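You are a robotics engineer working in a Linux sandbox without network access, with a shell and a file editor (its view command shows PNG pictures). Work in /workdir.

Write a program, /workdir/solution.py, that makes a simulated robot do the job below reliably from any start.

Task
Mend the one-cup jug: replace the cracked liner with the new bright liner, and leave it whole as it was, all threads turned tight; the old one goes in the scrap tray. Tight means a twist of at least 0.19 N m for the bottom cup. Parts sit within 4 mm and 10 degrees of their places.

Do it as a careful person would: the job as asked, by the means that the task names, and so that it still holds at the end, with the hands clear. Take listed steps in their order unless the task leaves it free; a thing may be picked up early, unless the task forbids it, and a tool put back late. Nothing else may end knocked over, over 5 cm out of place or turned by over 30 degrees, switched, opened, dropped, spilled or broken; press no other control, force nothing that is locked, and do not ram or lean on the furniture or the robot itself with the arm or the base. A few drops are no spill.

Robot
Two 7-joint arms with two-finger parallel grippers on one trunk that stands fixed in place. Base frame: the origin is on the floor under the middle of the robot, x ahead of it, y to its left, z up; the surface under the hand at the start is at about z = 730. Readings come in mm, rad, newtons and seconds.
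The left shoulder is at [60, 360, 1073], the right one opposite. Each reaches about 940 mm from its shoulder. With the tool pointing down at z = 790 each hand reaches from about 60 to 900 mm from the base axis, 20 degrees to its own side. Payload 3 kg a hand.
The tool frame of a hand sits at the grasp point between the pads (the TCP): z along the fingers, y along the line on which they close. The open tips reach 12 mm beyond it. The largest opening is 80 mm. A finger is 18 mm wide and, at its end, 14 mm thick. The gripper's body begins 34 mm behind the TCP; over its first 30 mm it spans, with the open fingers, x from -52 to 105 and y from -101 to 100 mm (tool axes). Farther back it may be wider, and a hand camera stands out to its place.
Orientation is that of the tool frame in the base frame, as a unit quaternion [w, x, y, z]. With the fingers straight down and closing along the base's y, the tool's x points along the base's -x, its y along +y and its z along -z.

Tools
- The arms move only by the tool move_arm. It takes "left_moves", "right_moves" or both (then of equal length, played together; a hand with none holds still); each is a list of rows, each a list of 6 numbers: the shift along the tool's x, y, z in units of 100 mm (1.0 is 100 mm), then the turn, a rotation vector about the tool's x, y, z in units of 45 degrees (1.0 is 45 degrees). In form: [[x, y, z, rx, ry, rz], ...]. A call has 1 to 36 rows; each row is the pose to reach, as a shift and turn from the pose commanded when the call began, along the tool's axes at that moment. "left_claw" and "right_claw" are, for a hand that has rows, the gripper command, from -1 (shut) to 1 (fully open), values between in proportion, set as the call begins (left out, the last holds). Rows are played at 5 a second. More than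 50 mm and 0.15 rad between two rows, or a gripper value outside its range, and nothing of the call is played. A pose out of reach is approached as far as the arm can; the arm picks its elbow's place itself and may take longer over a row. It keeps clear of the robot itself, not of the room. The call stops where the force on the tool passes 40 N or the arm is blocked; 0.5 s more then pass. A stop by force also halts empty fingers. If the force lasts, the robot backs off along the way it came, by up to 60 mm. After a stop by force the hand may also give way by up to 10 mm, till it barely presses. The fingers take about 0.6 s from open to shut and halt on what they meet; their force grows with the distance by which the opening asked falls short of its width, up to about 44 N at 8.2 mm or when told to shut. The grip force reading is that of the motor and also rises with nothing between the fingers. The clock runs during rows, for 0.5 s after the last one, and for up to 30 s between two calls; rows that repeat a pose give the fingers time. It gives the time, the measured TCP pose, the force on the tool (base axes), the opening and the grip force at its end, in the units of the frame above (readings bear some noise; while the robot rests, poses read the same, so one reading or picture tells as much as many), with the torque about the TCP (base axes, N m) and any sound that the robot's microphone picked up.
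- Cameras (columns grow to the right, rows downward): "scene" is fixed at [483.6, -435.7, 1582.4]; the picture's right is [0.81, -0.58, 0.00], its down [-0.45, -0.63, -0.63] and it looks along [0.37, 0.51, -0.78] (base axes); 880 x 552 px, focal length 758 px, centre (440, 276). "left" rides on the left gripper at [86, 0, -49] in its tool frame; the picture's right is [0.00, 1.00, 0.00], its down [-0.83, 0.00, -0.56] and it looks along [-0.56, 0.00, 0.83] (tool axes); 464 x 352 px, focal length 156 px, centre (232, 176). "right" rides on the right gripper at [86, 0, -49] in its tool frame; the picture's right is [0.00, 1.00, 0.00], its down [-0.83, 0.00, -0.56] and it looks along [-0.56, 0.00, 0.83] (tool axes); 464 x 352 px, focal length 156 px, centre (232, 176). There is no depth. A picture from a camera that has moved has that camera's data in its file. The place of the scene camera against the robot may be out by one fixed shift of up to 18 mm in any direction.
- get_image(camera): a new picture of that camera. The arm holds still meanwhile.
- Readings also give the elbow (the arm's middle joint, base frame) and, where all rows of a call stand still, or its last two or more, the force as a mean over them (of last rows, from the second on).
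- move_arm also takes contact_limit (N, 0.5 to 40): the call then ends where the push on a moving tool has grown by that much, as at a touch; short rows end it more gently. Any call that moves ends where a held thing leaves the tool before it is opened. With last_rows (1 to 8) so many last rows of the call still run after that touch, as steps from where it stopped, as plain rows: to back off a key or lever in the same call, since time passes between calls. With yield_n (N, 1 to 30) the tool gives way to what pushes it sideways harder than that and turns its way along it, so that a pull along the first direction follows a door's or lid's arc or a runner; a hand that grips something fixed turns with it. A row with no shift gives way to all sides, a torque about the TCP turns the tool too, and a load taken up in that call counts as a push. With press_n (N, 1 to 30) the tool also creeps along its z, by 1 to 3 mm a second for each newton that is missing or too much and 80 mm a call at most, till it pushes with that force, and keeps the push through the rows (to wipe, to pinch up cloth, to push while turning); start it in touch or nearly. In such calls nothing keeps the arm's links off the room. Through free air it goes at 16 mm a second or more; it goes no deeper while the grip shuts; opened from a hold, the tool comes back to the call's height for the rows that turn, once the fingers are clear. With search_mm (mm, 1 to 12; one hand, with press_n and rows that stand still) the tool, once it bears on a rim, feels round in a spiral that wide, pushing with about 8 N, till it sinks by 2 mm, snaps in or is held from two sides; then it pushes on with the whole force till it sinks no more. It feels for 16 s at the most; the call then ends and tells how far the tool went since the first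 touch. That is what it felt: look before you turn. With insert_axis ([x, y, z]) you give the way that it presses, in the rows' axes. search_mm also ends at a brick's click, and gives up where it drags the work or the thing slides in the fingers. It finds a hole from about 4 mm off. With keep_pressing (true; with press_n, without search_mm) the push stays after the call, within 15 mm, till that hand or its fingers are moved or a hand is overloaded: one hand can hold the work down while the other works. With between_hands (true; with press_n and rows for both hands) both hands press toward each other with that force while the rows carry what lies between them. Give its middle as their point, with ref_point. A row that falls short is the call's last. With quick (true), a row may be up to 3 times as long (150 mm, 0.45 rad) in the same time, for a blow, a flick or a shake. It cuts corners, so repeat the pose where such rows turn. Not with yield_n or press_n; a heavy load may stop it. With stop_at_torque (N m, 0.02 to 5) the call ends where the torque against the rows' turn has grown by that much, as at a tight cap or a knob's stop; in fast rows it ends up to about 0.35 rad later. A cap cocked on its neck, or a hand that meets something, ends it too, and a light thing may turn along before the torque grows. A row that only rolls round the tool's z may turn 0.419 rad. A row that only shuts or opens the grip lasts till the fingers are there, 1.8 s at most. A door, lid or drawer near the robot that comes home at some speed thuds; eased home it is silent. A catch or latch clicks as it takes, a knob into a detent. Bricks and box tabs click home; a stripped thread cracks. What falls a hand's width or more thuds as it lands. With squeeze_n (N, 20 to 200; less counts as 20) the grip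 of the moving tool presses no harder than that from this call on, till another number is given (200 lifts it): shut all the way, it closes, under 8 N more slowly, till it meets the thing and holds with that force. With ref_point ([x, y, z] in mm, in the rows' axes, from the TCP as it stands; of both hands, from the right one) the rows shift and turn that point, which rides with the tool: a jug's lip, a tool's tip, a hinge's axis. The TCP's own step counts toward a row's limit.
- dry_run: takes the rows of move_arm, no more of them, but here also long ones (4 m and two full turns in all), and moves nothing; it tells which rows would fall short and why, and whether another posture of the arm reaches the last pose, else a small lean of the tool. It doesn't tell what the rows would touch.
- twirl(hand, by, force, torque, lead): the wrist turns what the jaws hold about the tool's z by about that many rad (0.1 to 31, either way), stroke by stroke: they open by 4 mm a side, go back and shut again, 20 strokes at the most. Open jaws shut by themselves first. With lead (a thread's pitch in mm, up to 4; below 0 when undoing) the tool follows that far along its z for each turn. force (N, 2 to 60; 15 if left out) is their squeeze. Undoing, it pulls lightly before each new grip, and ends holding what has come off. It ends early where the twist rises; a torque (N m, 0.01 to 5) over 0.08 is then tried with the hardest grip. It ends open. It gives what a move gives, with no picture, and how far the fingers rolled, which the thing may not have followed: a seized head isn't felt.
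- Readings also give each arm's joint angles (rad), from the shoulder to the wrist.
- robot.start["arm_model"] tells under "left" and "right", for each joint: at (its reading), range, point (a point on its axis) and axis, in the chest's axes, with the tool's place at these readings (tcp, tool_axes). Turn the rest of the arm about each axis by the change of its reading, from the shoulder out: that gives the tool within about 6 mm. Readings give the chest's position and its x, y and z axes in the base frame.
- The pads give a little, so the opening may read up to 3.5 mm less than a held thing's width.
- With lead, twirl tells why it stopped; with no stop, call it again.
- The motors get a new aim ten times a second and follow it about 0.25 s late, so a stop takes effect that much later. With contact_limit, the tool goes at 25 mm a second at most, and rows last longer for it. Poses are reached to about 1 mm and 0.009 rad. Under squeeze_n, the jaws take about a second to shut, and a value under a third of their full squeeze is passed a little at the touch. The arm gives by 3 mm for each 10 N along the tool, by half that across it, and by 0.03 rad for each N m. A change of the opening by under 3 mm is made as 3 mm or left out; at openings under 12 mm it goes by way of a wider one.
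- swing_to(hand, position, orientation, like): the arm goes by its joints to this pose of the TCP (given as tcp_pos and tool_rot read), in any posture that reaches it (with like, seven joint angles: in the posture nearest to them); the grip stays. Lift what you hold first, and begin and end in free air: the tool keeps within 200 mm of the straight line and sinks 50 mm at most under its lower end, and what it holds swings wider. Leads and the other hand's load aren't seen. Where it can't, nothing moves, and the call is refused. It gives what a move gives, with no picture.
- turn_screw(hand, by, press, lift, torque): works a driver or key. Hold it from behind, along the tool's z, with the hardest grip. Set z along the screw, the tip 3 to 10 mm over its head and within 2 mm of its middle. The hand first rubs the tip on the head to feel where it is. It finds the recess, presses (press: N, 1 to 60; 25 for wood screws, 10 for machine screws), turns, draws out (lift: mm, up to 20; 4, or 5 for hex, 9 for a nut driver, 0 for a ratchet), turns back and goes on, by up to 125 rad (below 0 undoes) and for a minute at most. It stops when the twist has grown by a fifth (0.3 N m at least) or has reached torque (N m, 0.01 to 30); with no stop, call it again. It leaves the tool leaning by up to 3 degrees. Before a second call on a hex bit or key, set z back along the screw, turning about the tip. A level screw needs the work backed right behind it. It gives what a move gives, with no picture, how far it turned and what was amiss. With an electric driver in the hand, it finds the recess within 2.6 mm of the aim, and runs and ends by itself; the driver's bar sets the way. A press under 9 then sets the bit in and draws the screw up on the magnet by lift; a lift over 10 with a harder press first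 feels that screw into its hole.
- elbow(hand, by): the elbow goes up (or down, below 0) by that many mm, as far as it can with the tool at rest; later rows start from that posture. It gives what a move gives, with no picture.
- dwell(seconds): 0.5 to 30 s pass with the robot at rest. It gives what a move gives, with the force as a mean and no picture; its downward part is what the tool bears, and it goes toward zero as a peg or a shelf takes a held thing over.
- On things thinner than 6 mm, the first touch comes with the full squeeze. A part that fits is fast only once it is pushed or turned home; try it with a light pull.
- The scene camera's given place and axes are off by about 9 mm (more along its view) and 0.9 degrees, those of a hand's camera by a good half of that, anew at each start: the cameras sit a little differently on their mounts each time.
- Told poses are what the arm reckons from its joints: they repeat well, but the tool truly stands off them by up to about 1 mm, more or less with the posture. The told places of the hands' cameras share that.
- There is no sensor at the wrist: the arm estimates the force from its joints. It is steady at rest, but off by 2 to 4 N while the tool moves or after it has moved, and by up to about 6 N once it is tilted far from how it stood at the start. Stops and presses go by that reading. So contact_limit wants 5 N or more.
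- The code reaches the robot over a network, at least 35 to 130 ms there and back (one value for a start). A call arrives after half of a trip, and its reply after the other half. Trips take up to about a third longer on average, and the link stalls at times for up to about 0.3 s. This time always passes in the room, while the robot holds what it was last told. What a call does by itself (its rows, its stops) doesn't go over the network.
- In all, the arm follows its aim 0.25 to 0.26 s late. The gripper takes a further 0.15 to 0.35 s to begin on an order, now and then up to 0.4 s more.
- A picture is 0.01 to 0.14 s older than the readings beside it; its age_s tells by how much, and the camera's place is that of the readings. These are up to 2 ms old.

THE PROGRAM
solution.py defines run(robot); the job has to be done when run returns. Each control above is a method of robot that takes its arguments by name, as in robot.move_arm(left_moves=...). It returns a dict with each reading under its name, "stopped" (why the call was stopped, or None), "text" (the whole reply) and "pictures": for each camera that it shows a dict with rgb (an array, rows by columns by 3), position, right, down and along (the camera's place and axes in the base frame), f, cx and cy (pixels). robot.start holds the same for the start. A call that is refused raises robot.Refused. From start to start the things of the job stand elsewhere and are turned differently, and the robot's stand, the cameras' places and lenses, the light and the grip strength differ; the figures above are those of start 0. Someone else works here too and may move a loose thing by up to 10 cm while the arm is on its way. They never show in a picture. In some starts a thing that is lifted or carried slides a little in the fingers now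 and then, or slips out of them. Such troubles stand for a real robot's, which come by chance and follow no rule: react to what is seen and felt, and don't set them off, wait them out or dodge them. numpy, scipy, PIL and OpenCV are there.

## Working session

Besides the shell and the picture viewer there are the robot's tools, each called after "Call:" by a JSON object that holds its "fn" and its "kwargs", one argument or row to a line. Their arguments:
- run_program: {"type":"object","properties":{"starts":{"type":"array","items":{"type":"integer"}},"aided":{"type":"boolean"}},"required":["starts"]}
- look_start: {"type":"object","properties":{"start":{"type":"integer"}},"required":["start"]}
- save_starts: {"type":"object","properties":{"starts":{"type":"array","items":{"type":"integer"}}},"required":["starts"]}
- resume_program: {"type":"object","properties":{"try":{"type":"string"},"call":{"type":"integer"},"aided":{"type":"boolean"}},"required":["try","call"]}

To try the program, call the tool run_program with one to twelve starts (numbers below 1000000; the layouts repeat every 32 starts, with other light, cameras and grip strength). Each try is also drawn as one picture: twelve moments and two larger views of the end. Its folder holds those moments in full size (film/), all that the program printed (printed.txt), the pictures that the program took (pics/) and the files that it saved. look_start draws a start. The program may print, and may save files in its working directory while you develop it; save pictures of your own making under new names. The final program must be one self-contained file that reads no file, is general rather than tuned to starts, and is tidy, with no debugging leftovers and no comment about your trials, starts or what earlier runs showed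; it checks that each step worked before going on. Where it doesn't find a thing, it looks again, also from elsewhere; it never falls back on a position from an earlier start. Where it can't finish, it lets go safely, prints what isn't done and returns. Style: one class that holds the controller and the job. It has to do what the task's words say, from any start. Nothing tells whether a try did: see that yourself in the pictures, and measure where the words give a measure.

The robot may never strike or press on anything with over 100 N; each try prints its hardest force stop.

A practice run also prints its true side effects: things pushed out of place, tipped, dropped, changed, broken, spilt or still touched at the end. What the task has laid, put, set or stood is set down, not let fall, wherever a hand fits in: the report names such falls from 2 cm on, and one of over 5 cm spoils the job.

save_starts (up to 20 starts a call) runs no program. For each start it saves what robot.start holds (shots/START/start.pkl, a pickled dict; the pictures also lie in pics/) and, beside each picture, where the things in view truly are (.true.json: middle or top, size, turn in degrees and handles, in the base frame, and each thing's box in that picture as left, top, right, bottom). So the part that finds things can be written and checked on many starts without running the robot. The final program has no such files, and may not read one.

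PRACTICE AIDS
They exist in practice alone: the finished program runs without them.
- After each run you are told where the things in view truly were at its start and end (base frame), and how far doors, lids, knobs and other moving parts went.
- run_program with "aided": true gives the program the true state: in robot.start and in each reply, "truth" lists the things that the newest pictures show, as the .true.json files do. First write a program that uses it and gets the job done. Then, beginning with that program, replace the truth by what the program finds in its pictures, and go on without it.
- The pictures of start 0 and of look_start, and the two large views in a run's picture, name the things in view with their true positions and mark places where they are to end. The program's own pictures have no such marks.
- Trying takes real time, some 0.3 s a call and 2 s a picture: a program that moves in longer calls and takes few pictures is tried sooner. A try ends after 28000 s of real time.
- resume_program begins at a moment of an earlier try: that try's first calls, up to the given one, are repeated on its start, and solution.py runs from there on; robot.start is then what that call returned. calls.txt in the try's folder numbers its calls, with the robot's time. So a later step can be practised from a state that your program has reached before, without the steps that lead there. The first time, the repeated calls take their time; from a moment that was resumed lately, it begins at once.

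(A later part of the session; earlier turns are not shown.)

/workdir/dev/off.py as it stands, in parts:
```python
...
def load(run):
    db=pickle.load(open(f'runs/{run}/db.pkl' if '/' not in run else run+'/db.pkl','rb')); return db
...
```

```bash
cd /workdir; cat src/40_plan.py src/50_job.py
```

```text
    # ---------------------------------------------------------------- planning

    def points(self, name):
        centre, rot = self.things[name]
        return centre + SHAPE[name] @ rot.T

    def load_points(self, hand):
        name, offset, turned = self.load[hand]
        return offset + SHAPE[name] @ turned.T

    @staticmethod
    def hand_points(opening):
        finger = FINGER + min(opening, 80) / 2 * Y
        return np.vstack([finger, finger * [1, -1, 1], PALM])

    @staticmethod
    def footprint(points):
        return ConvexHull(points[:, :2], qhull_options="QJ").equations

    @staticmethod
    def outside(footprint, points):
        """How far points are outside a footprint; below zero within it."""
        return (points[..., :2] @ footprint[:, :2].T + footprint[:, 2]).max(axis=-1)

    def obstacles(self, without=None):
        """What stands on the table: footprint, top, and how far in from the footprint's edge it is solid."""
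        solids = [(points + self.jug, np.inf) for points in STAND]
        solids += [(self.points(name), 3 if name == "tray" else np.inf) for name in self.things if name != without]
        solids.append((self.points("tray") * [1, 1, 0] + TRAY_FLOOR * Z, np.inf))
        return [(self.footprint(points), points[:, 2].max(), wall) for points, wall in solids]

    def headroom(self, points, obstacles, gap=4):
        """How far these points have to rise to be clear of the table, the shelf and the obstacles."""
        behind = points[:, 0] - self.jug[0] - SHELF_BEHIND + gap + 2
        tops = np.where(behind > 0, SHELF_TOP + LEAFLET_SLOPE * behind, TABLE)
        for footprint, top, wall in obstacles:
            distance = self.outside(footprint, points)
            tops = np.where((distance < gap) & (distance > -wall - gap), np.maximum(tops, top), tops)
        return max((tops - points[:, 2]).max() + 0.5, 0)

    @staticmethod
    def within(hand, point):
        """The nearest place to a point over which the hand can point straight down."""
        return point + max(apart(point, SHOULDER[hand]) - 783, 0) * unit(at(SHOULDER[hand] - point, 0))

    def reaches(self, hand, position, rot):
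        """Whether the wrist has room to turn and the arm is long enough, at this pose and high above it."""
        wrists = np.array([position, at(position, 1020)]) - 210 * rot[:, 2] - SHOULDER[hand]
        stretch = np.hypot(wrists @ rot[:, 2], norm(wrists @ rot[:, :2], axis=1) - 88)
        return stretch.max() < 714 and abs(self.angles(hand, rot)[2] - MIDDLE_YAW[hand]) < 126

    def first_possible(self, hand, poses):
        """The first of these poses that the arm can come down to, if any."""
        for position, rot in itertools.islice(poses, 30):
            above = at(position, max(self.cruising_height(hand, rot), position[2]))
            rows = self.rows(hand, self.path(hand, above, rot, 60)[::-2][::-1] + [(position, rot)])
            if "fall short" not in self.robot.dry_run(**{hand + "_moves": rows})["text"]:
                return position, rot
        return None

    @staticmethod
    def next_tilt(name, axis):
        """How a part is to be set down: upright, but on its side if it is upside down or ready for the tray."""
        return 90 if axis[2] < -0.7 or name == "old liner" and axis[2] < 0.7 else 0

    @staticmethod
    def lean_for(axis, tilt):
        """The handier of the two leans at which an axis, given in the tool's frame, has this tilt."""
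        angle = np.degrees(np.arctan2(axis[0], -axis[2]))
        return min(wrap(angle + np.array([-tilt, tilt])), key=lambda lean: abs(lean - 13))

    def plan_grip(self, hand, name):
        """The plainest clear pose in which to take a part so that it can be set down as it should be."""
        part, (centre, rot), obstacles = PART[name], self.things[name], self.obstacles(name)
        axis, fingers, options = rot[:, 2], self.hand_points(part.width + 20), []
        tilt = self.next_tilt(name, axis)
        point = centre + part.along * (Z * (axis[2] < -0.7) if tilt else axis)
        yaws = range(0, 360, 15) if abs(axis[2]) > 0.985 else heading(axis) + np.array([0, 180])
        for yaw, lean in itertools.product(yaws, range(-32, 61, 4)):
            grip = tool(yaw, lean)
            depth = max(part.depth, ((point - self.points(name)) @ grip[:, 2]).max() - 31)
            position = point - depth * grip[:, 2]
            if self.reaches(hand, position, grip):
                rise = self.headroom(position + fingers @ grip.T, obstacles)
                awkward = max(abs(self.lean_for(axis @ grip, tilt) - 13) - 41, 0)
                if depth - part.depth + rise <= part.slack:
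                    cost = 40 * awkward + 10 * rise + 6 * abs(lean) + abs(wrap(yaw))
                    options.append((cost, position + rise * Z, grip))
        return self.first_possible(hand, (option[1:] for option in sorted(options, key=lambda option: option[0])))

    def resting(self, hand, spot, rot, opening, obstacles):
        """Where the tool is when its load rests on a spot, and how much higher the obstacles hold it."""
        body = self.load_points(hand) @ rot.T
        position = spot - at(rot @ self.load[hand][1], body[:, 2].min())
        return position, self.headroom(position + np.vstack([body, self.hand_points(opening) @ rot.T]), obstacles)

    def plan_parking(self, hand, near, tilt, covered):
        """The nearest pose in which the load can be set down on the table, well away from other things."""
        name, _, turned = self.load[hand]
        opening, obstacles, ideal = PART[name].width + 20, self.obstacles(), self.lean_for(turned[:, 2], tilt)
        lean = next((lean for lean in np.arange(ideal, 13, 2 * np.sign(13 - ideal) or 1)
                     if self.resting(hand, at(near, TABLE), tool(0, lean), opening, [])[1] < 5), 13)
        room = 40 + np.ptp(self.load_points(hand) @ tool(0, lean).T, axis=0)[:2].max() / 2
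        spots = self.jug + grid(range(-300, -60, 15), range(-330, 331, 15), [TABLE])
        free = self.outside(self.footprint(self.points("tray")), spots) > room + 60
        for footprint, _, _ in obstacles:
            free &= self.outside(footprint, spots) > room
        options = sorted(((spot, yaw) for spot in spots[free] for yaw in range(0, 360, 30)
                          if all(apart(spot, place) > 40 for place in covered)),
                         key=lambda option: apart(option[0], near) + 1.5 * abs(wrap(option[1])))
        poses = ((*self.resting(hand, spot, tool(yaw, lean), opening + 16, obstacles), tool(yaw, lean))
                 for spot, yaw in options)
        return self.first_possible(hand, ((position + rise * Z, rot) for position, rise, rot in poses
                                          if rise < 5 and self.reaches(hand, position, rot)))

    def plan_scrapping(self, hand):
        """The pose in which the liner comes closest to the tray's floor; the hand rolls to keep off the shelf."""
        (centre, turned), obstacles, options = self.things["tray"], self.obstacles(), []
        for flip, skew, roll, across in itertools.product((0, 180), (-10, 0, 10), range(-35, 36, 5), range(-16, 17, 4)):
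            rot = tool(heading(turned[:, 0]) + flip + skew, self.lean_for(self.load[hand][2][:, 2], 90), roll)
            spot = at(centre + across * turned[:, 1], TRAY_FLOOR)
            position, rise = self.resting(hand, spot, rot, PART["old liner"].width + 8, obstacles)
            if rise < 40 and self.reaches(hand, position, rot):
                options.append((8 * rise + abs(roll) + abs(across) + abs(skew), position + rise * Z, rot))
        return self.first_possible(hand, (option[1:] for option in sorted(options, key=lambda option: option[0])))

    def plan_seating(self, hand, aim):
        """The pose in which the load is on its seat, or as near it as the fingers can follow."""
        name, offset, turned = self.load[hand]
        fingers, obstacles, poses = self.hand_points(PART[name].width + 14), self.obstacles(), []
        for yaw in sorted(range(-180, 180, 15), key=abs):
            rot = tool(yaw, self.lean_for(turned[:, 2], 0))
            position = at(aim, PART[name].seat) - rot @ offset
            rise = self.headroom(position + fingers @ rot.T, obstacles)
            if rise < 15 and self.reaches(hand, position, rot):
                poses.append((position + rise * Z, rot))
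        return self.first_possible(hand, poses)

    # ---------------------------------------------------------------- handling

    def pick(self, name, hand="left"):
        """Takes a part with this hand, or with the other if this one cannot. Gives the hand and the tilt to aim for."""
        part = PART[name]
        for _ in range(4):
            plans = ((one, self.plan_grip(one, name)) for one in (hand, OTHER[hand]))
            taker, plan = next((option for option in plans if option[1]), (None, None))
            if not plan:
                raise Setback(f"no hand can get at the {name}")
            (position, rot), expected = plan, self.things[name][0]
            self.travel(taker, at(position, self.points(name)[:, 2].max() + 38), rot, part.width + 20)
            if self.confirm(taker, name):
                break
        else:
            raise Setback(f"the {name} does not keep still")
        centre, turned = self.things[name]
        position = position + centre - expected
        self.move(taker, at(position, self.pose(taker)[0][2] - 12), rot)
        if self.lower(taker, position, rot, 2.5, step=5) > 2.5:
            raise Setback(f"something is in the way to the {name}")
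        self.grip(taker, name)
        del self.things[name]
        self.tumbled.pop(name, None)
        self.load[taker] = name, (centre - self.pose(taker)[0]) @ rot * [1, 0, 1], rot.T @ turned
        return taker, self.next_tilt(name, turned[:, 2])

    def release(self, hand, opening):
        """Opens the fingers and lifts them off the part."""
        name = self.load[hand][0]
        self.unload(hand)
        self.jaws(hand, opening)
        self.move(hand, at(self.pose(hand)[0], self.points(name)[:, 2].max() + 38))

    def set_down(self, hand, position, rot, opening):
        self.move(hand, position + 20 * Z, rot)
        if self.lower(hand, position - 4 * Z, rot, 7) > 20:
            raise Setback(f"the {self.load[hand][0]} met something on its way down")
        self.release(hand, opening)

    def park(self, hand, tilt=0, near=None):
        """Sets the load down on bare table in front of the stand."""
        name, covered = self.load[hand][0], []
        near = self.jug + [-130, 60, 0] if near is None else near
        for _ in range(8):
            plan = self.plan_parking(hand, near, tilt, covered)
            if not plan:
                break
            position, rot = plan
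            self.travel(hand, at(position, self.cruising_height(hand, rot)), rot)
            spot, held = at(position + rot @ self.load[hand][1], TABLE), rot @ self.load[hand][1]
            view, radius = self.gauge(hand), PART[name].width / 2 + 15
            if self.coloured("table", self.colours(view, spot + lathe((0, radius), (0, radius / 2)))).mean() < 0.85:
                covered.append(spot)
                continue
            self.set_down(hand, position + at((0, 0), (held - rot @ self.load[hand][1])[2]), rot, PART[name].width + 20)
            centre, turned = self.things[name]
            if turned[2, 2] > 0.995:
                self.things[name] = at(centre, TABLE - SHAPE[name][:, 2].min()), UPRIGHT
            else:
                self.tumbled[name] = []
                self.locate(name)
            return
        raise Setback(f"there is no room to set the {name} down")

    def hand_over(self):
        """Passes the liner that hangs from the left hand to the right hand, which takes it by the middle."""
        name, offset, turned = self.load["left"]
        rot, side = tool(0, self.lean_for(turned[:, 2], 0)), turn(X, 90) @ tool(90)
        middle = at(BETWEEN_ARMS, 990)
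        self.travel("left", middle - rot @ offset, rot)
        self.move("right", middle - 140 * Y, side, opening=80)
        try:
            self.move("right", middle, side)
            self.play("left", np.zeros((1, 6)))
            self.grip("right", name)
        except Setback:
            self.move("right", middle - 140 * Y, side)
            raise
        del self.load["left"]
        self.load["right"] = name, np.zeros(3), side.T @ rot @ turned
        self.jaws("left", 70)
        self.move("left", self.pose("left")[0] + 50 * Z)
        self.withdraw("left")

    def seat(self, hand):
        """Lowers the load onto its seat, feeling round for the way in where it bears on an edge."""
        name = self.load[hand][0]
        aim = self.things[PART[name].over][0]
        aim = aim if apart(aim, self.jug) < 8 else self.jug
        plan = self.plan_seating(hand, aim)
        if plan:
            self.travel(hand, at(plan[0], self.cruising_height(hand, plan[1])), plan[1])
            self.gauge(hand)
            plan = self.plan_seating(hand, aim)
        if not plan:
            raise Setback(f"the {name} cannot be brought over the jug as it is held")
        position, rot = plan
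        # The liner and the cup go into or over the loose ring first, and then draw it to the jug's axis.
        centred = position + at(self.jug - aim, 0)
        stages = {"new liner": [(position + 25 * Z, 3), (centred, 3)],
                  "cup": [(position + 8 * Z, 3), (centred - 3 * Z, 6)]}.get(name, [(position - 3 * Z, 6)])
        for target, allowance in stages:
            self.feel(hand, at(target, self.pose(hand)[0][2]), rot)
            for offset in np.vstack([np.zeros((2, 3)), circle(1.3, 6), circle(2.6, 8)]):
                if offset.any():
                    self.move(hand, at(target + offset, self.pose(hand)[0][2]), rot)
                if self.feel(hand, target + offset, rot) < allowance:
                    break
                self.move(hand, self.pose(hand)[0] + 5 * Z, rot)
            else:
                raise Setback(f"the {name} does not go onto its seat")
        self.release(hand, PART[name].width + 14)
        self.things[name] = at(self.things[name][0], PART[name].seat), UPRIGHT

    def stroke(self, degrees, step=20, squeeze=30, **options):
        """Turns the cup along its thread. Tells whether that was stopped, and what twist was let go at the end."""
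        middle = np.mean(self.robot.start["arm_model"]["left"]["range"][6])
        self.roll(np.degrees(self.state["left_joint angles"][6] - middle) - np.sign(degrees) * 138)
        self.move("left", at(self.jug, 897), tool(self.angles("left", self.pose("left")[1])[2]))
        self.grip("left", "cup", squeeze)
        try:
            stopped = self.roll(degrees, step, PITCH, **options)
            twist = self.state["left_torque"][2]
        finally:
            self.jaws("left", 80)
        return stopped, abs(twist - self.state["left_torque"][2])

    def cup_height(self):
        """The height of the cup's middle on the jug, as seen from two sides."""
        views = []
        for yaw in (self.angles("left", self.pose("left")[1])[2], MIDDLE_YAW["left"]):
            self.move("left", at(self.jug, 965), tool(yaw))
            views.append(self.look("left"))
        agreement, centre, _ = self.fit("cup", views, at(self.jug, 888), UPRIGHT, (3, 3, 6))
        if agreement < 0.45 or apart(centre, self.jug) > 4:
            raise Setback("the cup does not sit on the jug")
        return centre[2]

    # ---------------------------------------------------------------- the job

    def on_jug(self, name):
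        centre = self.things[name][0]
        return apart(centre, self.jug) < 40 and centre[2] > PART[name].seat - 15

    def find_jug(self):
        self.locate("cup", near=at(BETWEEN_ARMS + [140, 140, 0], 0))
        self.calibrate("left", "cup", CUP_TIGHT)
        self.jug = at(self.things["cup"][0], 0)
        for name in ("pad", "cap", "ring", "old liner"):
            self.things[name] = at(self.jug, PART[name].seat), UPRIGHT

    def find_tray(self):
        self.locate("tray", near=self.jug + [-60, -220, 0])
        self.calibrate("right", "tray", TABLE - SHAPE["tray"][:, 2].min())

    def find_liner(self):
        self.locate("new liner", near=self.jug + [0, 150, 0])

    def unscrew(self):
        self.travel("left", at(self.jug, 965), tool(), 80)
        for strokes in (4, 2):
            for _ in range(strokes):
                self.stroke(-276)
            if self.cup_height() > PART["cup"].seat - 2:
                self.things["cup"] = at(self.jug, PART["cup"].seat), UPRIGHT
                return
        raise Setback("the cup does not come loose")

    def take_off(self, name):
        if not self.on_jug(name):
            return
        hand, tilt = self.pick(name)
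        if name == "cup":
            position = self.pose(hand)[0]
            self.move(hand, position + 50 * Z)
            if self.coloured("ring", self.colours(self.look(hand), self.points("ring"))).mean() < 0.1:
                self.move(hand, position)
                self.release(hand, 80)
                self.unscrew()
                raise Setback("the jug came along with the cup")
        self.park(hand, tilt)

    def scrap(self):
        name = "old liner"
        for _ in range(4):
            hand, tilt = self.pick(name, "left" if self.things[name][1][2, 2] > 0.7 else "right")
            if hand == "left" and tilt == 0:
                self.hand_over()
            if "right" in self.load and (hand == "left" or tilt):
                break
            self.park(hand, tilt, BETWEEN_ARMS)
        else:
            raise Setback("the old liner cannot be brought to the tray")
        for _ in range(4):
            plan = self.plan_scrapping("right")
            if not plan:
                raise Setback("the hand does not fit into the tray")
            self.travel("right", at(plan[0], self.cruising_height("right", plan[1])), plan[1])
            expected = self.things["tray"][0]
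            try:
                if self.confirm("right", "tray", least=0.2) and apart(self.things["tray"][0], expected) < 3:
                    break
            except Setback:
                self.locate("tray")
        self.set_down("right", *plan, PART[name].width + 8)
        self.tumbled[name] = []
        self.locate(name)
        if self.outside(self.footprint(self.points("tray")), self.points(name)).max() > 3:
            raise Setback("the old liner is not in the tray")
        del self.things[name], self.tumbled[name]

    def refit(self, name):
        """Brings a part to its seat; one that has fallen over is stood up first."""
        if name == "new liner":
            self.locate(name)
        for _ in range(7):
            hand, tilt = self.pick(name)
            upright = (self.pose(hand)[1] @ self.load[hand][2])[2, 2] > 0.97
            if hand == "left" and upright:
                return self.seat(hand)
            self.park(hand, tilt, None if hand == "left" else BETWEEN_ARMS)
        raise Setback(f"the {name} cannot be stood up")

    def seated(self, name):
        """Looks whether a part is on its seat."""
        self.things[name] = at(self.jug, PART[name].seat), UPRIGHT
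        self.tumbled.pop(name, None)
        view_from = at(self.jug, max(self.points(name)[:, 2].max(), 884) + 38)
        if norm(self.pose("left")[0] - view_from) < 40:
            self.move("left", view_from, tool(), 80)
        else:
            self.travel("left", view_from, tool(), 80)
        try:
            return self.confirm("left", name, least=0.35) and apart(self.things[name][0], self.jug) < 4.5
        except Setback:
            return False

    def assemble(self):
        """Puts the parts back in their order; each has to be seen on its seat before the next one comes."""
        while True:
            if self.fitted and not self.seated(ASSEMBLY[self.fitted - 1]):
                self.fitted -= 1
                self.tumbled[ASSEMBLY[self.fitted]] = []
                raise Setback(f"the {ASSEMBLY[self.fitted]} is not on its seat")
            if self.fitted == len(ASSEMBLY):
                return
            name = ASSEMBLY[self.fitted]
            centre, rot = self.things[name]
            if rot[2, 2] < 0.985 or norm(centre - at(self.jug, PART[name].seat)) > 4:
                self.refit(name)
            self.fitted += 1

    def tighten(self):
        """Runs the cup down its thread, then turns on slowly until it holds the twist."""
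        self.travel("left", at(self.jug, 965), tool(), 80)
        slow = False
        for _ in range(14):
            stopped, twist = self.stroke(*((60, 2) if slow else (276, 11)), 20, stop_at_torque=0.5 if slow else 0.4)
            if slow and twist > TIGHT_TWIST:
                break
            slow = stopped
        else:
            raise Setback("the cup does not come tight")
        # The jug has turned with the cup until its handle met the stand; this turns it back.
        self.grip("left", "cup")
        self.roll(-28, 5)
        self.jaws("left", 80)
        if self.cup_height() > CUP_TIGHT + 2:
            self.unscrew()
            raise Setback("the cup is cocked on its thread")

    def recover(self):
        """Sets down what the hands hold and looks where the loose things are now."""
        for hand in list(self.load):
            name, _, turned = self.load[hand]
            self.park(hand, self.next_tilt(name, self.pose(hand)[1] @ turned[:, 2]))
        for name in sorted(self.things, key=lambda name: name not in self.tumbled):
            if name in self.tumbled or name == "tray" or self.jug is not None and not self.on_jug(name):
                self.locate(name)

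    def attempt(self, step, *arguments):
        for again in itertools.count():
            try:
                if again:
                    self.recover()
                return step(*arguments)
            except (Setback, self.robot.Refused) as trouble:
                self.setbacks += 1
                if self.setbacks > 12:
                    raise GiveUp(trouble) from trouble
                print(f"Setback: {trouble}.")

    def leave(self):
        """Sets down whatever is still held and takes both hands clear."""
        for hand in OTHER:
            try:
                if hand in self.load:
                    self.park(hand)
                self.withdraw(hand)
            except (Setback, GiveUp, self.robot.Refused) as trouble:
                print(f"The {hand} hand is not clear: {trouble}.")

    def mend(self):
        steps = [("find the jug", self.find_jug), ("find the tray", self.find_tray),
                 ("unscrew the cup", self.unscrew), ("find the new liner", self.find_liner),
                 *((f"take off the {name}", self.take_off, name) for name in ("cup", "pad", "cap")),
                 ("lay the old liner in the tray", self.scrap), ("put the jug together", self.assemble),
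                 ("tighten the cup", self.tighten)]
        try:
            while steps:
                self.attempt(*steps[0][1:])
                del steps[0]
            print("The jug is mended.")
        except GiveUp as trouble:
            print(f"Stopped: {trouble}. Not done: {', '.join(step[0] for step in steps)}.")
        self.leave()


def run(robot):
    JugMender(robot).mend()
```

```bash
cd /workdir; cat dev/build.sh dev/spy.py dev/c1.py dev/off.py dev/t3.py; cat dev/show.py
```

```text
#!/bin/bash
cd /workdir; cat src/[1-5]0_*.py "$@" > solution.py; python3 -c "import ast;ast.parse(open('/workdir/solution.py').read())"; wc -l solution.py


# ======== development wrapper ========
import pickle, traceback
np.set_printoptions(precision=1, suppress=True, linewidth=200)
TN = {"cup": "bottom cup", "pad": "pressure pad", "cap": "tip cap", "ring": "centring ring", "old liner": "cracked liner", "new liner": "bright liner", "tray": "scrap tray"}
class Proxy:
    def __init__(s, robot):
        s.r = robot; s.start = robot.start; s.Refused = robot.Refused; s.truth = {}; s.seen = set(); s.n = 0; s.note(robot.start)
    def note(s, r):
        for t in r.get("truth") or []: s.truth[t["name"]] = t
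        return r
    def move_arm(s, **k): s.n += 1; return s.r.move_arm(**k)
    def dry_run(s, **k): s.n += 1; return s.r.dry_run(**k)
    def get_image(s, **k):
        s.n += 1; r = s.note(s.r.get_image(**k)); s.seen = {t["name"] for t in r.get("truth") or []}; s.last = r; return r
class Spy(JugMender):
    def __init__(s, robot):
        super().__init__(Proxy(robot)); s.db = []; s.f = open("log.txt", "w"); s.stack = []
    def say(s, *a):
        print(f"{s.state['t']:6.1f} #{s.robot.n:3d}", "  " * len(s.stack), *a, file=s.f, flush=True)
    def err(s, name, centre, rot=None):
        t = s.robot.truth.get(TN[name])
        return "" if not t else f"err {np.array(centre) - t['centre']} truetilt {t['tilt']}" + ("" if TN[name] in s.robot.seen else " (stale)")
    def look(s, hand):
        v = super().look(hand); v["id"] = len(s.db)
        s.db.append(dict(tag="/".join(s.stack), hand=hand, pic=s.robot.last["pictures"][hand], truth={k: dict(t) for k, t in s.robot.truth.items()}, seen=s.robot.seen, pose=s.pose(hand),
                         mount=s.mount[hand].copy(), things=dict(s.things), load=dict(s.load), jug=s.jug))
        return v
    def fit(s, name, views, centre, rot, *a, **k):
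        q, c, r = super().fit(name, views, centre, rot, *a, **k)
        if "identify" not in s.stack[-1]: s.say(f"fit {name} {[v['id'] for v in views]} q {q:.2f} {c} moved {c - centre}", s.err(name, c), s.mount[views[0]['hand']][:3] if k.get("tune") else "")
        return q, c, r
    def play(s, hand, rows, **o):
        try: return super().play(hand, rows, **o)
        finally:
            if s.state["stopped"] or "heard" in s.state: s.say("stop", hand, s.state[hand + "_tcp_pos"], (s.state["stopped"] or "")[:90], s.state.get("heard"), s.state[hand + "_ft_force"])
def traced(name):
    f = getattr(JugMender, name)
    def g(s, *a, **k):
        tag = " ".join([name] + [x for x in a if isinstance(x, str)])
        quiet = name in QUIET
        if not quiet: s.say(">", tag)
        s.stack.append(tag)
        try: r = f(s, *a, **k)
        except Exception as e:
            s.stack.pop(); s.say("!", tag, repr(e)); raise
        s.stack.pop()
        if name == "identify": s.say(tag, [v["id"] for v in a[1]], a[2], f"q {r[0]:.2f}", r[1], "axis", r[2][:, 2], s.err(a[0], r[1]))
        elif name.startswith("plan"): s.say(tag, r and (r[0], s.angles(a[0], r[1])))
        elif name == "grip": s.say(tag, s.state[a[0] + "_tcp_pos"], "w", s.state[a[0] + "_width"])
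        elif name == "feel": s.say(tag, s.state[a[0] + "_tcp_pos"], "above %.1f" % r)
        elif name == "stroke": s.say(tag, a[0], r, s.state["left_tcp_pos"], "q7", s.state["left_joint angles"][6])
        elif quiet: s.say(tag, r)
        return r
    setattr(Spy, name, g)
QUIET = "identify plan_grip plan_parking plan_scrapping plan_seating grip feel stroke confirm cup_height seated".split()
for n in QUIET + "locate calibrate gauge pick park set_down hand_over seat find_jug find_tray find_liner unscrew take_off scrap refit assemble tighten recover leave".split(): traced(n)
def run(robot):
    s = Spy(robot)
    try: s.mend()
    except Exception: print(traceback.format_exc()[-700:]); traceback.print_exc(file=s.f)
    finally: s.f.close(); pickle.dump(s.db, open("db.pkl", "wb"))
def mend(s):
    s.attempt(s.find_jug); s.attempt(s.find_tray)
    s.stack.append("search"); s.stereo("left", s.jug + [-120, 120, 0]); s.stack.pop()
    if "bright liner" not in s.robot.truth: s.robot.get_image(camera="scene")
    c = np.array(s.robot.truth["bright liner"]["centre"], float); s.things["new liner"] = c, UPRIGHT
    s.stack.append("nadir"); s.stereo("left", c + np.r_[np.random.uniform(-6, 6, 2), 0]); s.stack.pop()
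    c = np.array(s.robot.truth["bright liner"]["centre"], float); s.things["new liner"] = c, UPRIGHT
    p = s.plan_grip("left", "new liner")
    if p: s.stack.append("near"); s.travel("left", at(p[0], 898), p[1], 67); s.look("left"); s.stack.pop()
    print(p and s.angles("left", p[1]), s.setbacks)
Spy.mend = mend
import pickle,glob,sys,time
exec("".join(open(f).read() for f in sorted(glob.glob('src/[1-5]0_*.py'))))
np.set_printoptions(precision=2,suppress=True,linewidth=200)
TN = {"cup": "bottom cup", "pad": "pressure pad", "cap": "tip cap", "ring": "centring ring", "old liner": "cracked liner", "new liner": "bright liner", "tray": "scrap tray"}
class Fake:
    start={}
    def get_image(s,camera): return {'pictures':{camera:s.pic}}
def load(run):
    db=pickle.load(open(f'runs/{run}/db.pkl' if '/' not in run else run+'/db.pkl','rb')); return db
def at_view(db,k,m=None):
    d=db[k]; m=m or JugMender(Fake()); m.robot.pic=d['pic']; v=m.look(d['hand']); v['id']=k
    if 'mount' in d: m.mount[d['hand']]=d['mount'].copy(); m.things=dict(d['things']); m.jug=d['jug']; m.load=dict(d['load'])
    return m,v
def T(d,name): return np.array(d['truth'][TN[name]]['centre'],float)
def crop(m,view,c,half=40,sc=4,name=None,pose=None,mask=False,text=''):
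    u=m.project(view,c); x0,y0=(u-half).astype(int).clip(0,[464-2*half,352-2*half])
    rgb=view['rgb'][y0:y0+2*half,x0:x0+2*half]
    im=cv2.resize((rgb*100).clip(0,255).astype(np.uint8),None,fx=sc,fy=sc,interpolation=cv2.INTER_CUBIC)
    if mask is not False:
        k=m.coloured(name,view['rgb']) if mask is True else mask
        k=cv2.resize(k[y0:y0+2*half,x0:x0+2*half].astype(np.uint8),None,fx=sc,fy=sc,interpolation=cv2.INTER_NEAREST)
        cv2.drawContours(im,cv2.findContours(k,cv2.RETR_LIST,cv2.CHAIN_APPROX_NONE)[0],-1,(255,0,255),1)
    if pose is not None:
        P=m.project(view,pose[0]+m.outline(name,*pose)@pose[1].T); H=P[ConvexHull(P,qhull_options='QJ').vertices]
        cv2.polylines(im,[(((H-[x0,y0]+.5)*sc-.5)*16).astype(np.int32)],True,(0,255,0),1,cv2.LINE_AA,4)
    cv2.putText(im,text,(2,12),0,0.4,(255,255,0)); return im
def save(ims,cols,f='/tmp/m.png'):
    ims=list(ims)
    while len(ims)%cols: ims.append(ims[0]*0)
    cv2.imwrite(f,np.vstack([np.hstack(ims[i:i+cols]) for i in range(0,len(ims),cols)])[...,::-1])
exec(open('dev/off.py').read())
from scipy.signal import fftconvolve
def dome(m,view,around,span,r0,r1,g0,z,blur=1.0):
    steps=np.arange(-span-25,span+26.0); plane=at(around,z)+np.dstack([*np.meshgrid(steps,steps,indexing='ij'),np.zeros((len(steps),)*2)])
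    o=np.arange(-25,26); d=o[:,None]+1j*o; k=np.exp(-2j*np.angle(d))*np.clip(np.minimum(abs(d)-r0,r1-abs(d))+.5,0,1); k/=abs(k).sum()
    light=np.nan_to_num(m.sample(view,m.project(view,plane)).mean(axis=2),nan=1); gx,gy=np.gradient(cv2.GaussianBlur(light,(0,0),blur)); s=gx+1j*gy
    return fftconvolve(s**2/(abs(s)**2+g0**2),k,'valid').real,plane[25:-25,25:-25]
D=[]
for r in sorted(glob.glob('runs/03[01]_*')):
    db=load(r); g=lambda t:[at_view(db,k) for k,d in enumerate(db) if d['tag']==t]
    D.append((r[14:],T([d for d in db if d['tag']=='nadir'][1],'new liner'),g('search'),g('nadir'),g('near')))
for par in [(15,23.5,.04,853),(18,23.5,.04,852),(19,23,.04,852),(19,23,.08,852),(20,23.5,.03,851),(12,23.5,.04,853),(19,24.5,.03,851)]:
    out=[]
    for sel in (lambda d:d[3][1:],lambda d:d[4],lambda d:d[3][:1]):
        E=[]
        for d in D:
            for m,v in sel(d):
                S,P=dome(m,v,d[1],20,*par); i=np.unravel_index(S.argmax(),S.shape); e=P[i]-d[1]; ax=v['axes'][0]; E.append([e@np.cross(ax,Z),e@ax,S.max()])
        E=np.array(E); out.append(f"mean {E.mean(0)} sd {E[:,:2].std(0)} max {np.hypot(*E[:,:2].T).max():.1f} minS {E[:,2].min():.2f}")
    print(par,*out,sep='\n    ')
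par=(18,23.5,.04,852)
for d in D:
    s=d[0]
    for vs in (d[2],d[3]):
        J=vs[0][0].jug; R=[dome(m,v,J+[-100,100,0],330,*par) for m,v in vs]; P=R[0][1]; S=np.minimum(*[cv2.dilate(r[0],np.ones((7,7))) for r in R]); near=np.hypot(*(P-d[1])[...,:2].transpose(2,0,1))<15
        S[(P[...,0]>J[0]+135)|(np.hypot(*(P-J)[...,:2].transpose(2,0,1))<60)]=0; i=np.unravel_index((S*~near).argmax(),S.shape)
        s+=f"   true {S[near].max():.2f} false {S[i]:.2f} at {(P[i]-J)[:2].round()}"
    print(s)
import pickle,sys,numpy as np,cv2
from PIL import Image
# show.py out scale cols crop run:tag[:k] ...
out,sc,cols=sys.argv[1],float(sys.argv[2]),int(sys.argv[3]); x0,y0,x1,y1=map(int,sys.argv[4].split(',')); ims=[];C={}
for a in sys.argv[5:]:
    r,tag,*k=a.split(':'); db=C.setdefault(r,None) or pickle.load(open(f'runs/{r}/db.pkl','rb')); C[r]=db
    L=[(i,d) for i,d in enumerate(db) if d['tag']==tag or str(i)==tag]
    if k: L=[L[int(j)] for j in k[0].split(',')]
    for i,d in L:
        im=cv2.resize(np.ascontiguousarray(d['pic']['rgb'][y0:y1,x0:x1]),None,fx=sc,fy=sc,interpolation=cv2.INTER_CUBIC); cv2.putText(im,f'{r} {i} {d["tag"]}',(2,10),0,0.35,(255,255,0)); ims.append(im)
while len(ims)%cols: ims.append(ims[0]*0)
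Image.fromarray(np.vstack([np.hstack(ims[i:i+cols]) for i in range(0,len(ims),cols)])).save(out)
```

View /workdir/start0/pics/000_scene.png

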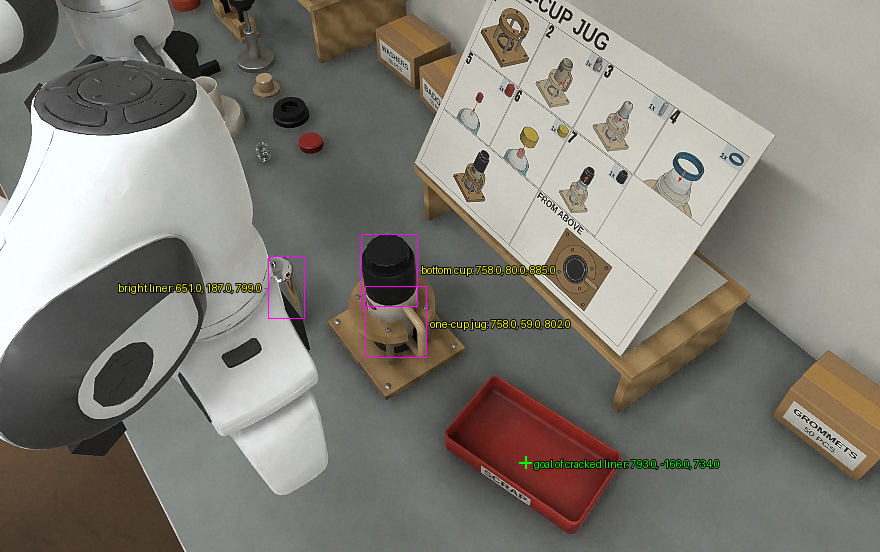

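```bash
cd /workdir; cat runs/031_start25/log.txt | cut -c1-200; ls runs/031_start25 shots | head -60; cat dev/lay.py
```

```text
   0.0 #  0  > find_jug
   0.0 #  0    > locate cup
   6.0 #  5      identify cup [0, 1] [695.3  30.4 905.1] q 0.67 [701.1  24.2 886.5] axis [-0.  0.  1.] err [-6.9 -5.8  1.5] truetilt 0
   6.0 #  5      identify cup [0, 1] [812.6 534.6 738.9] q 0.33 [818.4 539.6 725.5] axis [-0.4 -0.5  0.8] err [ 110.4  509.6 -159.5] truetilt 0
   6.0 #  5    > calibrate left cup
  18.2 # 14      fit cup [2, 3, 4, 5] q 0.91 [707.5  29.2 884.5] moved [6.4 5.  0. ] err [-0.5 -0.8 -0.5] truetilt 0 [4.2 1.9 2.2]
  18.2 # 14  > find_tray
  18.2 # 14    > locate tray
  35.6 # 28      identify tray [10, 11] [551.5 -98.1 761.6] q 0.76 [ 562.2 -101.8  747.5] axis [0. 0. 1.] err [0.2 2.2 0.5] truetilt 0
  39.3 # 32      identify tray [12, 13] [550.3 -98.6 765. ] q 0.76 [ 560.8 -102.3  747.5] axis [0. 0. 1.] err [-1.2  1.7  0.5] truetilt 0
  39.3 # 32    > calibrate right tray
  51.9 # 41      fit tray [14, 15, 16, 17] q 0.88 [ 562.5 -105.1  747.5] moved [ 1.7 -2.7  0. ] err [ 0.5 -1.1  0.5] truetilt 0 [-4.6  1.8 -1.5]
  67.9 # 52  plan_grip left new liner (array([811. ,  47.6, 852.4]), array([ -4. ,  -6.9, -30. ]))
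runs/031_start25:
calls.txt
db.pkl
film
film.png
log.txt
pics
printed.txt
solution.py

shots:
0
1
10
11
12
13
14
15
16
17
18
19
2
20
21
22
23
24
25
26
27
28
29
3
30
31
4
5
6
7
8
9
import json,glob,numpy as np
for s in range(32):
    T={}
    for f in glob.glob(f'shots/{s}/pics/*.true.json'):
        for t in json.load(open(f))['things']: T[t['name']]=t
    g=lambda n: np.array(T[n]['centre'][:2]) if n in T else np.array([np.nan]*2)
    J=g('bottom cup');L=g('bright liner');Y=g('scrap tray')
    ls=np.array([60,360]);rs=np.array([60,-360]);n=lambda v:np.round(np.linalg.norm(v))
    print(s,J,'L',L,L-J,n(L-ls),n(L-rs),'tray',Y,T.get('scrap tray',{}).get('yaw'),n(Y-ls),n(Y-rs),'Jr',n(J-rs),'leaf',g('leaflet')-J)
print(T.keys())
```

```bash
cd /workdir; python3 dev/lay.py | cut -c1-110; python3 - <<'E'
import pickle,collections
db=pickle.load(open('runs/025_start2/db.pkl','rb'))
print([(i,d['tag']) for i,d in enumerate(db)])
E
```

```text
0 [758.  80.] L [651. 187.] [-107.  107.] 616.0 805.0 tray [nan nan] None nan nan Jr 825.0 leaf [nan nan]
1 [708.  30.] L [672. 218.] [-36. 188.] 628.0 842.0 tray [ 738. -228.] -108.0 897.0 691.0 Jr 756.0 leaf [nan n
2 [758.  80.] L [659.  64.] [-99. -16.] 668.0 734.0 tray [ 683. -136.] -125.0 796.0 662.0 Jr 825.0 leaf [nan n
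3 [758.  80.] L [582. 145.] [-176.   65.] 565.0 726.0 tray [ 826. -202.] -71.0 950.0 782.0 Jr 825.0 leaf [nan 
4 [758. 130.] L [692. 276.] [-66. 146.] 638.0 897.0 tray [ 701. -105.] -104.0 792.0 690.0 Jr 853.0 leaf [nan n
5 [708.  30.] L [728. 177.] [ 20. 147.] 693.0 857.0 tray [ 793. -203.] -84.0 924.0 750.0 Jr 756.0 leaf [nan na
6 [758. 180.] L [751. 320.] [ -7. 140.] 692.0 969.0 tray [780. -55.] -115.0 831.0 782.0 Jr 882.0 leaf [nan nan
7 [758.  30.] L [788. 198.] [ 30. 168.] 746.0 917.0 tray [nan nan] None nan nan Jr 800.0 leaf [251. -38.]
8 [708.  80.] L [722. 255.] [ 14. 175.] 670.0 904.0 tray [ 774. -150.] -76.0 877.0 744.0 Jr 783.0 leaf [nan na
9 [758.  80.] L [829. 299.] [ 71. 219.] 771.0 1013.0 tray [ 647. -170.] -121.0 791.0 617.0 Jr 825.0 leaf [nan 
10 [708. 130.] L [725. 274.] [ 17. 144.] 671.0 919.0 tray [ 664. -108.] -108.0 764.0 654.0 Jr 812.0 leaf [nan 
11 [708. 130.] L [665. 284.] [-43. 154.] 610.0 884.0 tray [715. -97.] -96.0 799.0 706.0 Jr 812.0 leaf [nan nan
12 [758.  80.] L [861.  -8.] [103. -88.] 881.0 875.0 tray [ 620. -156.] -72.0 761.0 596.0 Jr 825.0 leaf [nan n
13 [808. 130.] L [769. 236.] [-39. 106.] 720.0 926.0 tray [ 742. -104.] -59.0 825.0 728.0 Jr 894.0 leaf [nan n
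14 [758.  80.] L [841. 102.] [83. 22.] 823.0 907.0 tray [ 720. -194.] -74.0 862.0 681.0 Jr 825.0 leaf [nan nan
15 [708. 130.] L [710. 287.] [  2. 157.] 654.0 917.0 tray [ 724. -101.] -122.0 808.0 713.0 Jr 812.0 leaf [nan 
16 [808. 130.] L [906. 242.] [ 98. 112.] 854.0 1038.0 tray [773. -67.] -87.0 831.0 771.0 Jr 894.0 leaf [nan na
17 [808. 130.] L [803. 286.] [ -5. 156.] 747.0 985.0 tray [ 675. -114.] -101.0 776.0 662.0 Jr 894.0 leaf [nan 
18 [758.  30.] L [683. 279.] [-75. 249.] 628.0 892.0 tray [ 736. -201.] -64.0 878.0 694.0 Jr 800.0 leaf [nan n
19 [708.  30.] L [791.  33.] [83.  3.] 801.0 830.0 tray [ 585. -233.] -95.0 792.0 540.0 Jr 756.0 leaf [nan nan
20 [758. 180.] L [746. 385.] [-12. 205.] 686.0 1013.0 tray [721. -20.] -100.0 762.0 743.0 Jr 882.0 leaf [nan n
21 [708.  30.] L [748. 255.] [ 40. 225.] 696.0 923.0 tray [ 597. -185.] -92.0 765.0 565.0 Jr 756.0 leaf [nan n
22 [708. 130.] L [743. 411.] [ 35. 281.] 685.0 1030.0 tray [691. -89.] -122.0 774.0 687.0 Jr 812.0 leaf [264. 
23 [708.  30.] L [732. 171.] [ 24. 141.] 698.0 856.0 tray [ 662. -166.] -95.0 799.0 632.0 Jr 756.0 leaf [nan n
24 [708. -20.] L [770. 168.] [ 62. 188.] 736.0 885.0 tray [ 611. -282.] -70.0 846.0 556.0 Jr 732.0 leaf [266. 
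25 [708.  30.] L [812.  47.] [104.  17.] 815.0 855.0 tray [ 562. -104.] -76.0 684.0 564.0 Jr 756.0 leaf [267. 
26 [708.  30.] L [778. 160.] [ 70. 130.] 745.0 887.0 tray [ 670. -175.] -79.0 811.0 637.0 Jr 756.0 leaf [254. 
27 [708. 130.] L [657. 242.] [-51. 112.] 609.0 848.0 tray [nan nan] None nan nan Jr 812.0 leaf [nan nan]
28 [758.  80.] L [855. 246.] [ 97. 166.] 803.0 1000.0 tray [nan nan] None nan nan Jr 825.0 leaf [nan nan]
29 [758.  80.] L [842. 221.] [ 84. 141.] 794.0 974.0 tray [nan nan] None nan nan Jr 825.0 leaf [nan nan]
30 [708. 130.] L [766. 282.] [ 58. 152.] 710.0 954.0 tray [nan nan] None nan nan Jr 812.0 leaf [nan nan]
31 [808. 130.] L [708.  73.] [-100.  -57.] 709.0 779.0 tray [ 814. -113.] -121.0 890.0 793.0 Jr 894.0 leaf [na
dict_keys(['one-cup jug', 'bright liner', 'bottom cup', 'scrap', 'scrap tray'])
[(0, 'survey'), (1, 'survey'), (2, 'survey'), (3, 'survey'), (4, 'calib'), (5, 'calib'), (6, 'calib'), (7, 'calib'), (8, 'calib'), (9, 'turn'), (10, 'turn'), (11, 'turn'), (12, 'turn'), (13, 'off'), (14, 'carry bottom cup'), (15, 'carry bottom cup'), (16, 'set bottom cup'), (17, 'far pressure pad'), (18, 'near pressure pad'), (19, 'gripped pressure pad'), (20, 'carry pressure pad'), (21, 'carry pressure pad'), (22, 'set pressure pad'), (23, 'far tip cap'), (24, 'near tip cap'), (25, 'gripped tip cap'), (26, 'carry tip cap'), (27, 'carry tip cap'), (28, 'set tip cap'), (29, 'far cracked liner'), (30, 'near cracked liner'), (31, 'gripped cracked liner'), (32, 'carry cracked liner'), (33, 'carry cracked liner'), (34, 'handover'), (35, 'handed'), (36, 'tray'), (37, 'tray'), (38, 'set cracked liner'), (39, 'tray'), (40, 'far bright liner'), (41, 'near bright liner'), (42, 'gripped bright liner'), (43, 'carry bright liner'), (44, 'carry bright liner'), (45, 'ring'),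 (46, 'ring'), (47, 'ring'), (48, 'far tip cap'), (49, 'near tip cap'), (50, 'gripped tip cap'), (51, 'carry tip cap'), (52, 'carry tip cap'), (53, 'set tip cap'), (54, 'far pressure pad'), (55, 'near pressure pad'), (56, 'gripped pressure pad'), (57, 'carry pressure pad'), (58, 'carry pressure pad'), (59, 'set pressure pad'), (60, 'far bottom cup'), (61, 'near bottom cup'), (62, 'gripped bottom cup'), (63, 'carry bottom cup'), (64, 'carry bottom cup'), (65, 'cup on'), (66, 'turn'), (67, 'turn'), (68, 'turn'), (69, 'turn'), (70, 'end')]
```

```bash
cd /workdir; python3 dev/show.py /tmp/m.png 2 4 152,100,312,260 "025_start2:near cracked liner" "025_start3:near cracked liner" "025_start5:near cracked liner" "025_start2:carry cracked liner:0" "025_start2:ring" "025_start3:ring:0" "025_start2:set tip cap:1" "025_start2:set pressure pad:1" "025_start2:near bright liner" "025_start2:handover"; sed -n 1,200p dev/p1.py | cut -c1-220
```

```text
import json
class P(B):
    """aided pipeline: statistics of slips, and pictures for the vision work"""
    def log(s,h,tag): pass
    def pic(s,c,tag=''):
        r=s.note(s.r.get_image(camera=c)); s.seen={t['name'] for t in r.get('truth',[])}
        s.db.append(dict(tag=tag,hand=c,pic=r['pictures'][c],truth={k:dict(v) for k,v in s.truth.items()},seen=s.seen,pose=s.pose(c) if c!='scene' else None,width=s.s.get(c+'_width')))
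    def say(s,tag,h,*names):
        r=s.s; print(tag,r['t'],r[h+'_tcp_pos'],'w',r[h+'_width'],'g',r[h+'_grip_force'],(r['stopped'] or '')[-45:],*[(n,s.truth[n]['centre'],s.truth[n]['tilt'],n in s.seen) for n in names])
    def c(s,n): return np.array(s.truth[n]['centre'][:2],float)
    def unwind(s,h):
        k=[k for k in s.s if 'allow' in k and k.startswith(h)][0]; up=s.s[k][0]
        p,R=s.pose(h); a=np.arctan2(R[0,1],R[1,1]); want=4.36-up; a+=2*np.pi*np.round((want-a)/2/np.pi); n=int(abs(a)/0.3)+1
        s.note(s.r.move_arm(left_moves=[[0,0,0,0,0,-a*i/n/(np.pi/4)] for i in range(1,n+1)]))
    def roll(s,deg,lead=0,step=0.35,**kw):
        a=np.radians(deg); n=int(abs(a)/step)+1
        s.note(s.r.move_arm(left_moves=[[0,0,lead*deg/360*i/n/100,0,0,a*i/n/(np.pi/4)] for i in range(1,n+1)],**kw))
    def held(s,h,w): return abs(s.s[h+'_width']-w)<4 and 'left the tool' not in (s.s['stopped'] or '')
    def carry(s,name,w,path,R,h='left'):
        for p in path:
            s.go(h,p,R,step=15,hold=1); s.pic(h,'carry '+name); t=s.truth[name]; d=s.pose(h)[0]-t['centre']
            if not s.held(h,w):
                s.say('LOST',h,name); s.grip(h,w+25,n=8); s.go(h,s.pose(h)[0]+[0,0,60],R); s.pic(h,'lost '+name); s.say('   then',h,name); return False
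            if s.d0 is not None and (np.abs(d-s.d0).max()>1.6 or t['tilt']>2.5 and h=='left'): s.say('SLID %s'%(d-s.d0),h,name); s.d0=d
        return True
    def fetch(s,name,grip,w,op,sq,path,R=DOWN):
        h='left'
        for k in range(4):
            c=s.c(name); top=s.truth[name]['foot_top_z'][1]
            s.go(h,[*s.pose(h)[0][:2],max(s.pose(h)[0][2],960)],None); s.go(h,[*c,max(top+60,960)],R,claw=op/40-1,hold=1); s.pic(h,'far '+name)
            c1=s.c(name); s.go(h,[*c1,top+35],R,hold=1); s.pic(h,'near '+name); c2=s.c(name)
            if np.linalg.norm(c2-c)>5: s.say('MOVED %s %s %s'%(c,c1,c2),h,name); continue
            t=s.truth[name]
            if t['tilt']>12: s.say('TILTED',h,name); raise SystemExit
            z=t['foot_top_z'][0]+grip; s.fine(h,[*c2,z+14],R); s.fine(h,[*c2,z],R,step=4,contact_limit=8); s.grip(h,0,n=3,squeeze_n=sq); s.pic(h,'gripped '+name); s.d0=s.pose(h)[0]-s.truth[name]['centre']
            if s.carry(name,w,path(c2,z),R): return
        raise SystemExit
    def setdown(s,name,p,op,R=DOWN,h='left'):
        s.fine(h,p+[0,0,8],R,step=5,contact_limit=6); 
        if not s.s['stopped']: s.go(h,p-[0,0,5],R,step=2,contact_limit=6)
        dz=s.pose(h)[0][2]-p[2]; s.grip(h,op); s.go(h,s.pose(h)[0]+[0,0,40],R,hold=1); s.pic(h,'set '+name); t=s.truth[name]
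        print('set',name,'dz %.1f'%dz,np.round(t['centre'][:2]-p[:2],1),t['centre'][2],t['tilt'])
def run(robot):
    s=P(robot); s.db=[]; s.seen=set()
    try: job(s,robot)
    except SystemExit: print('GAVE UP')
    finally: pickle.dump(s.db,open('db.pkl','wb'))
def job(s,robot):
    h='left'; A=np.array
    s.go('right',[480,-330,1080],DOWN,hold=1); s.pic('right','survey')
    J=s.c('bottom cup'); s.J=J
    for d in ([-90,150],[0,170],[0,-20]): s.go(h,[*(J+d),1050],DOWN,hold=1); s.pic(h,'survey')
    for a in (60,0,-60,-120):
        s.go(h,[*J,955 if a else 990],rz(a)@DOWN,hold=1); s.pic(h,'calib')
    s.go(h,[*J,955],DOWN,hold=1); s.pic(h,'calib')
    L=s.c('bright liner'); L0=L; Y0=s.c('scrap tray')
    spots=[A([x,y]) for x in (420,480,540) for y in range(60,460,20)]
    pick=lambda av,near: min([p for p in spots if all(np.linalg.norm(p-q)>r for q,r in av)],key=lambda p:np.linalg.norm(p-near))
    av=[(L,165),(J,190)]; cap=pick(av,J); pad=pick(av+[(cap,55)],J); cup=pick(av+[(cap,160),(pad,160)],J)
    s.roll(200); s.fine(h,[*J,917],None,step=8)
    for k in range(4):
        if k: s.grip(h,66,n=3); s.roll(280); s.fine(h,[*J,917+min(7,2.3*k)],None)
        s.grip(h,0,n=3,squeeze_n=30); s.roll(-280,lead=3); s.pic(h,'turn'); s.say('stroke',h,'bottom cup','one-cup jug'); print(s.s['left_joint angles'],s.s['left_ft_force'],s.s['left_torque'])
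    s.pic(h,'off'); p,R=s.pose(h); s.d0=p-s.truth['bottom cup']['centre']; g=p[2]-s.truth['bottom cup']['foot_top_z'][0]; s.say('off',h,'bottom cup')
    ok=s.carry('bottom cup',51,[p+[0,0,55]],R); s.unwind(h)
    via=lambda q:(lambda c,z:[[*c,1000],[*q,1000]])
    if not ok: s.fetch('bottom cup',67,51,72,30,via(cup))
    else: s.carry('bottom cup',51,[[*cup,1000]],DOWN)
    s.setdown('bottom cup',A([*cup,797]),70)
    via=lambda q:(lambda c,z:[[*c,940],[*q,940]])
    s.fetch('pressure pad',15,36.2,56,20,via(pad)); s.setdown('pressure pad',A([*pad,745]),56)
    s.fetch('tip cap',13.5,13.1,30,20,via(cap)); s.setdown('tip cap',A([*cap,743.5]),30)
    SIDE=np.array([[0,0,-1],[-1,0,0],[0,1,0]],float).T
    s.go('right',[520,-300,1040],rz(90)@DOWN); s.go('right',[520,-200,975],SIDE)
    s.fetch('cracked liner',131.5,45,62,30,lambda c,z:[[*c,1020],[520,-60,1040]])
    s.pic('right','handover'); s.go('right',[520,-60,975],SIDE,step=15,hold=1); s.grip('right',0,n=3,squeeze_n=30); s.grip(h,70); s.go(h,[520,-60,1090],DOWN); s.go(h,[560,200,1060],DOWN)
    s.pic('right','handed'); s.d0=None
    s.go('right',[560,-200,950],rz(90)@DOWN,step=20,hold=1); s.pic('right','tray'); t=s.truth['scrap tray']; R=rz(t['yaw']+180)@DOWN; c=s.c('scrap tray')
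    s.go('right',[*(c-[30,0]),920],R,hold=1); s.pic('right','tray'); c=s.c('scrap tray'); print('tray moved',c-Y0)
    s.setdown('cracked liner',A([*c,757.5]),56,R,'right'); s.go('right',[*(c-[30,0]),950],R); s.pic('right','tray'); print('tray moved',s.c('scrap tray')-Y0)
    s.go('right',[480,-330,1080],DOWN)
    L=s.c('bright liner'); v=L-[60,360]; d=np.linalg.norm(v); R=DOWN
    if d>785: R=rz(np.degrees(np.arctan2(v[1],v[0]))+(15 if d>870 else 0))@ry(-(d-780)*0.3)@DOWN
    s.fetch('bright liner',125.5,45.8,72,30,lambda c,z:[[*c,1020],[*J,1020]],R); print('liner moved',s.c('bright liner')-L0,L-L0)
    s.fine(h,[*J,1000],R); s.go(h,[*J,886+3*(d>785)],R,step=5,contact_limit=8); s.grip(h,60); s.go(h,[*J,925],DOWN,hold=1); s.pic(h,'ring'); s.say('in',h,'bright liner','centring ring')
    for a in (0,-90):
        R=rz(a)@DOWN; s.go(h,[*J,925],R); s.fine(h,[*J,886],R,step=10); s.fine(h,[*J,886],R); s.grip(h,0,n=2,squeeze_n=20); s.fine(h,[*J,889],R); s.go(h,[*J,885],R,step=2,contact_limit=6); s.grip(h,60); s.go(h,[*J,925],R
    via=lambda c,z:[[*c,940],[*J,940]]
    s.fetch('tip cap',13.5,13.1,30,20,via); s.setdown('tip cap',A([*s.c('bright liner'),897.5]),30)
    s.fetch('pressure pad',15,36.2,56,20,via); s.setdown('pressure pad',A([*s.c('tip cap'),899]),56)
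    s.fetch('bottom cup',67,51,72,30,lambda c,z:[[*c,990],[*J,990]])
    s.fine(h,[*J,945],DOWN); s.go(h,[*J,915],DOWN,step=2,contact_limit=6); s.pic(h,'cup on'); s.say('cup on',h,'bottom cup','centring ring')
    s.roll(-80); z=s.pose(h)[0][2]
    for k in range(6):
        if k: s.grip(h,66,n=3); s.roll(-280); s.fine(h,[*J,max(917,z-2.3*k)],None)
        s.grip(h,0,n=3,squeeze_n=20); s.roll(280,lead=3,step=0.2,stop_at_torque=0.4); r=s.s; s.pic(h,'turn'); s.say('stroke',h,'bottom cup','one-cup jug'); print(s.s['left_ft_force'],s.s['left_torque'],s.truth['bottom cu
        if r['stopped']: break
    s.grip(h,66,n=3); s.fine(h,[*J,917],None); s.grip(h,0,n=3); s.roll(-28,step=0.08); s.grip(h,66,n=3)
    s.go(h,s.pose(h)[0]+[0,0,60],None,hold=1); s.pic(h,'end'); s.say('end',h,'bottom cup'); print(s.truth['bottom cup']['yaw']-s.truth['one-cup jug']['yaw'],s.truth['one-cup jug']['yaw'])
```

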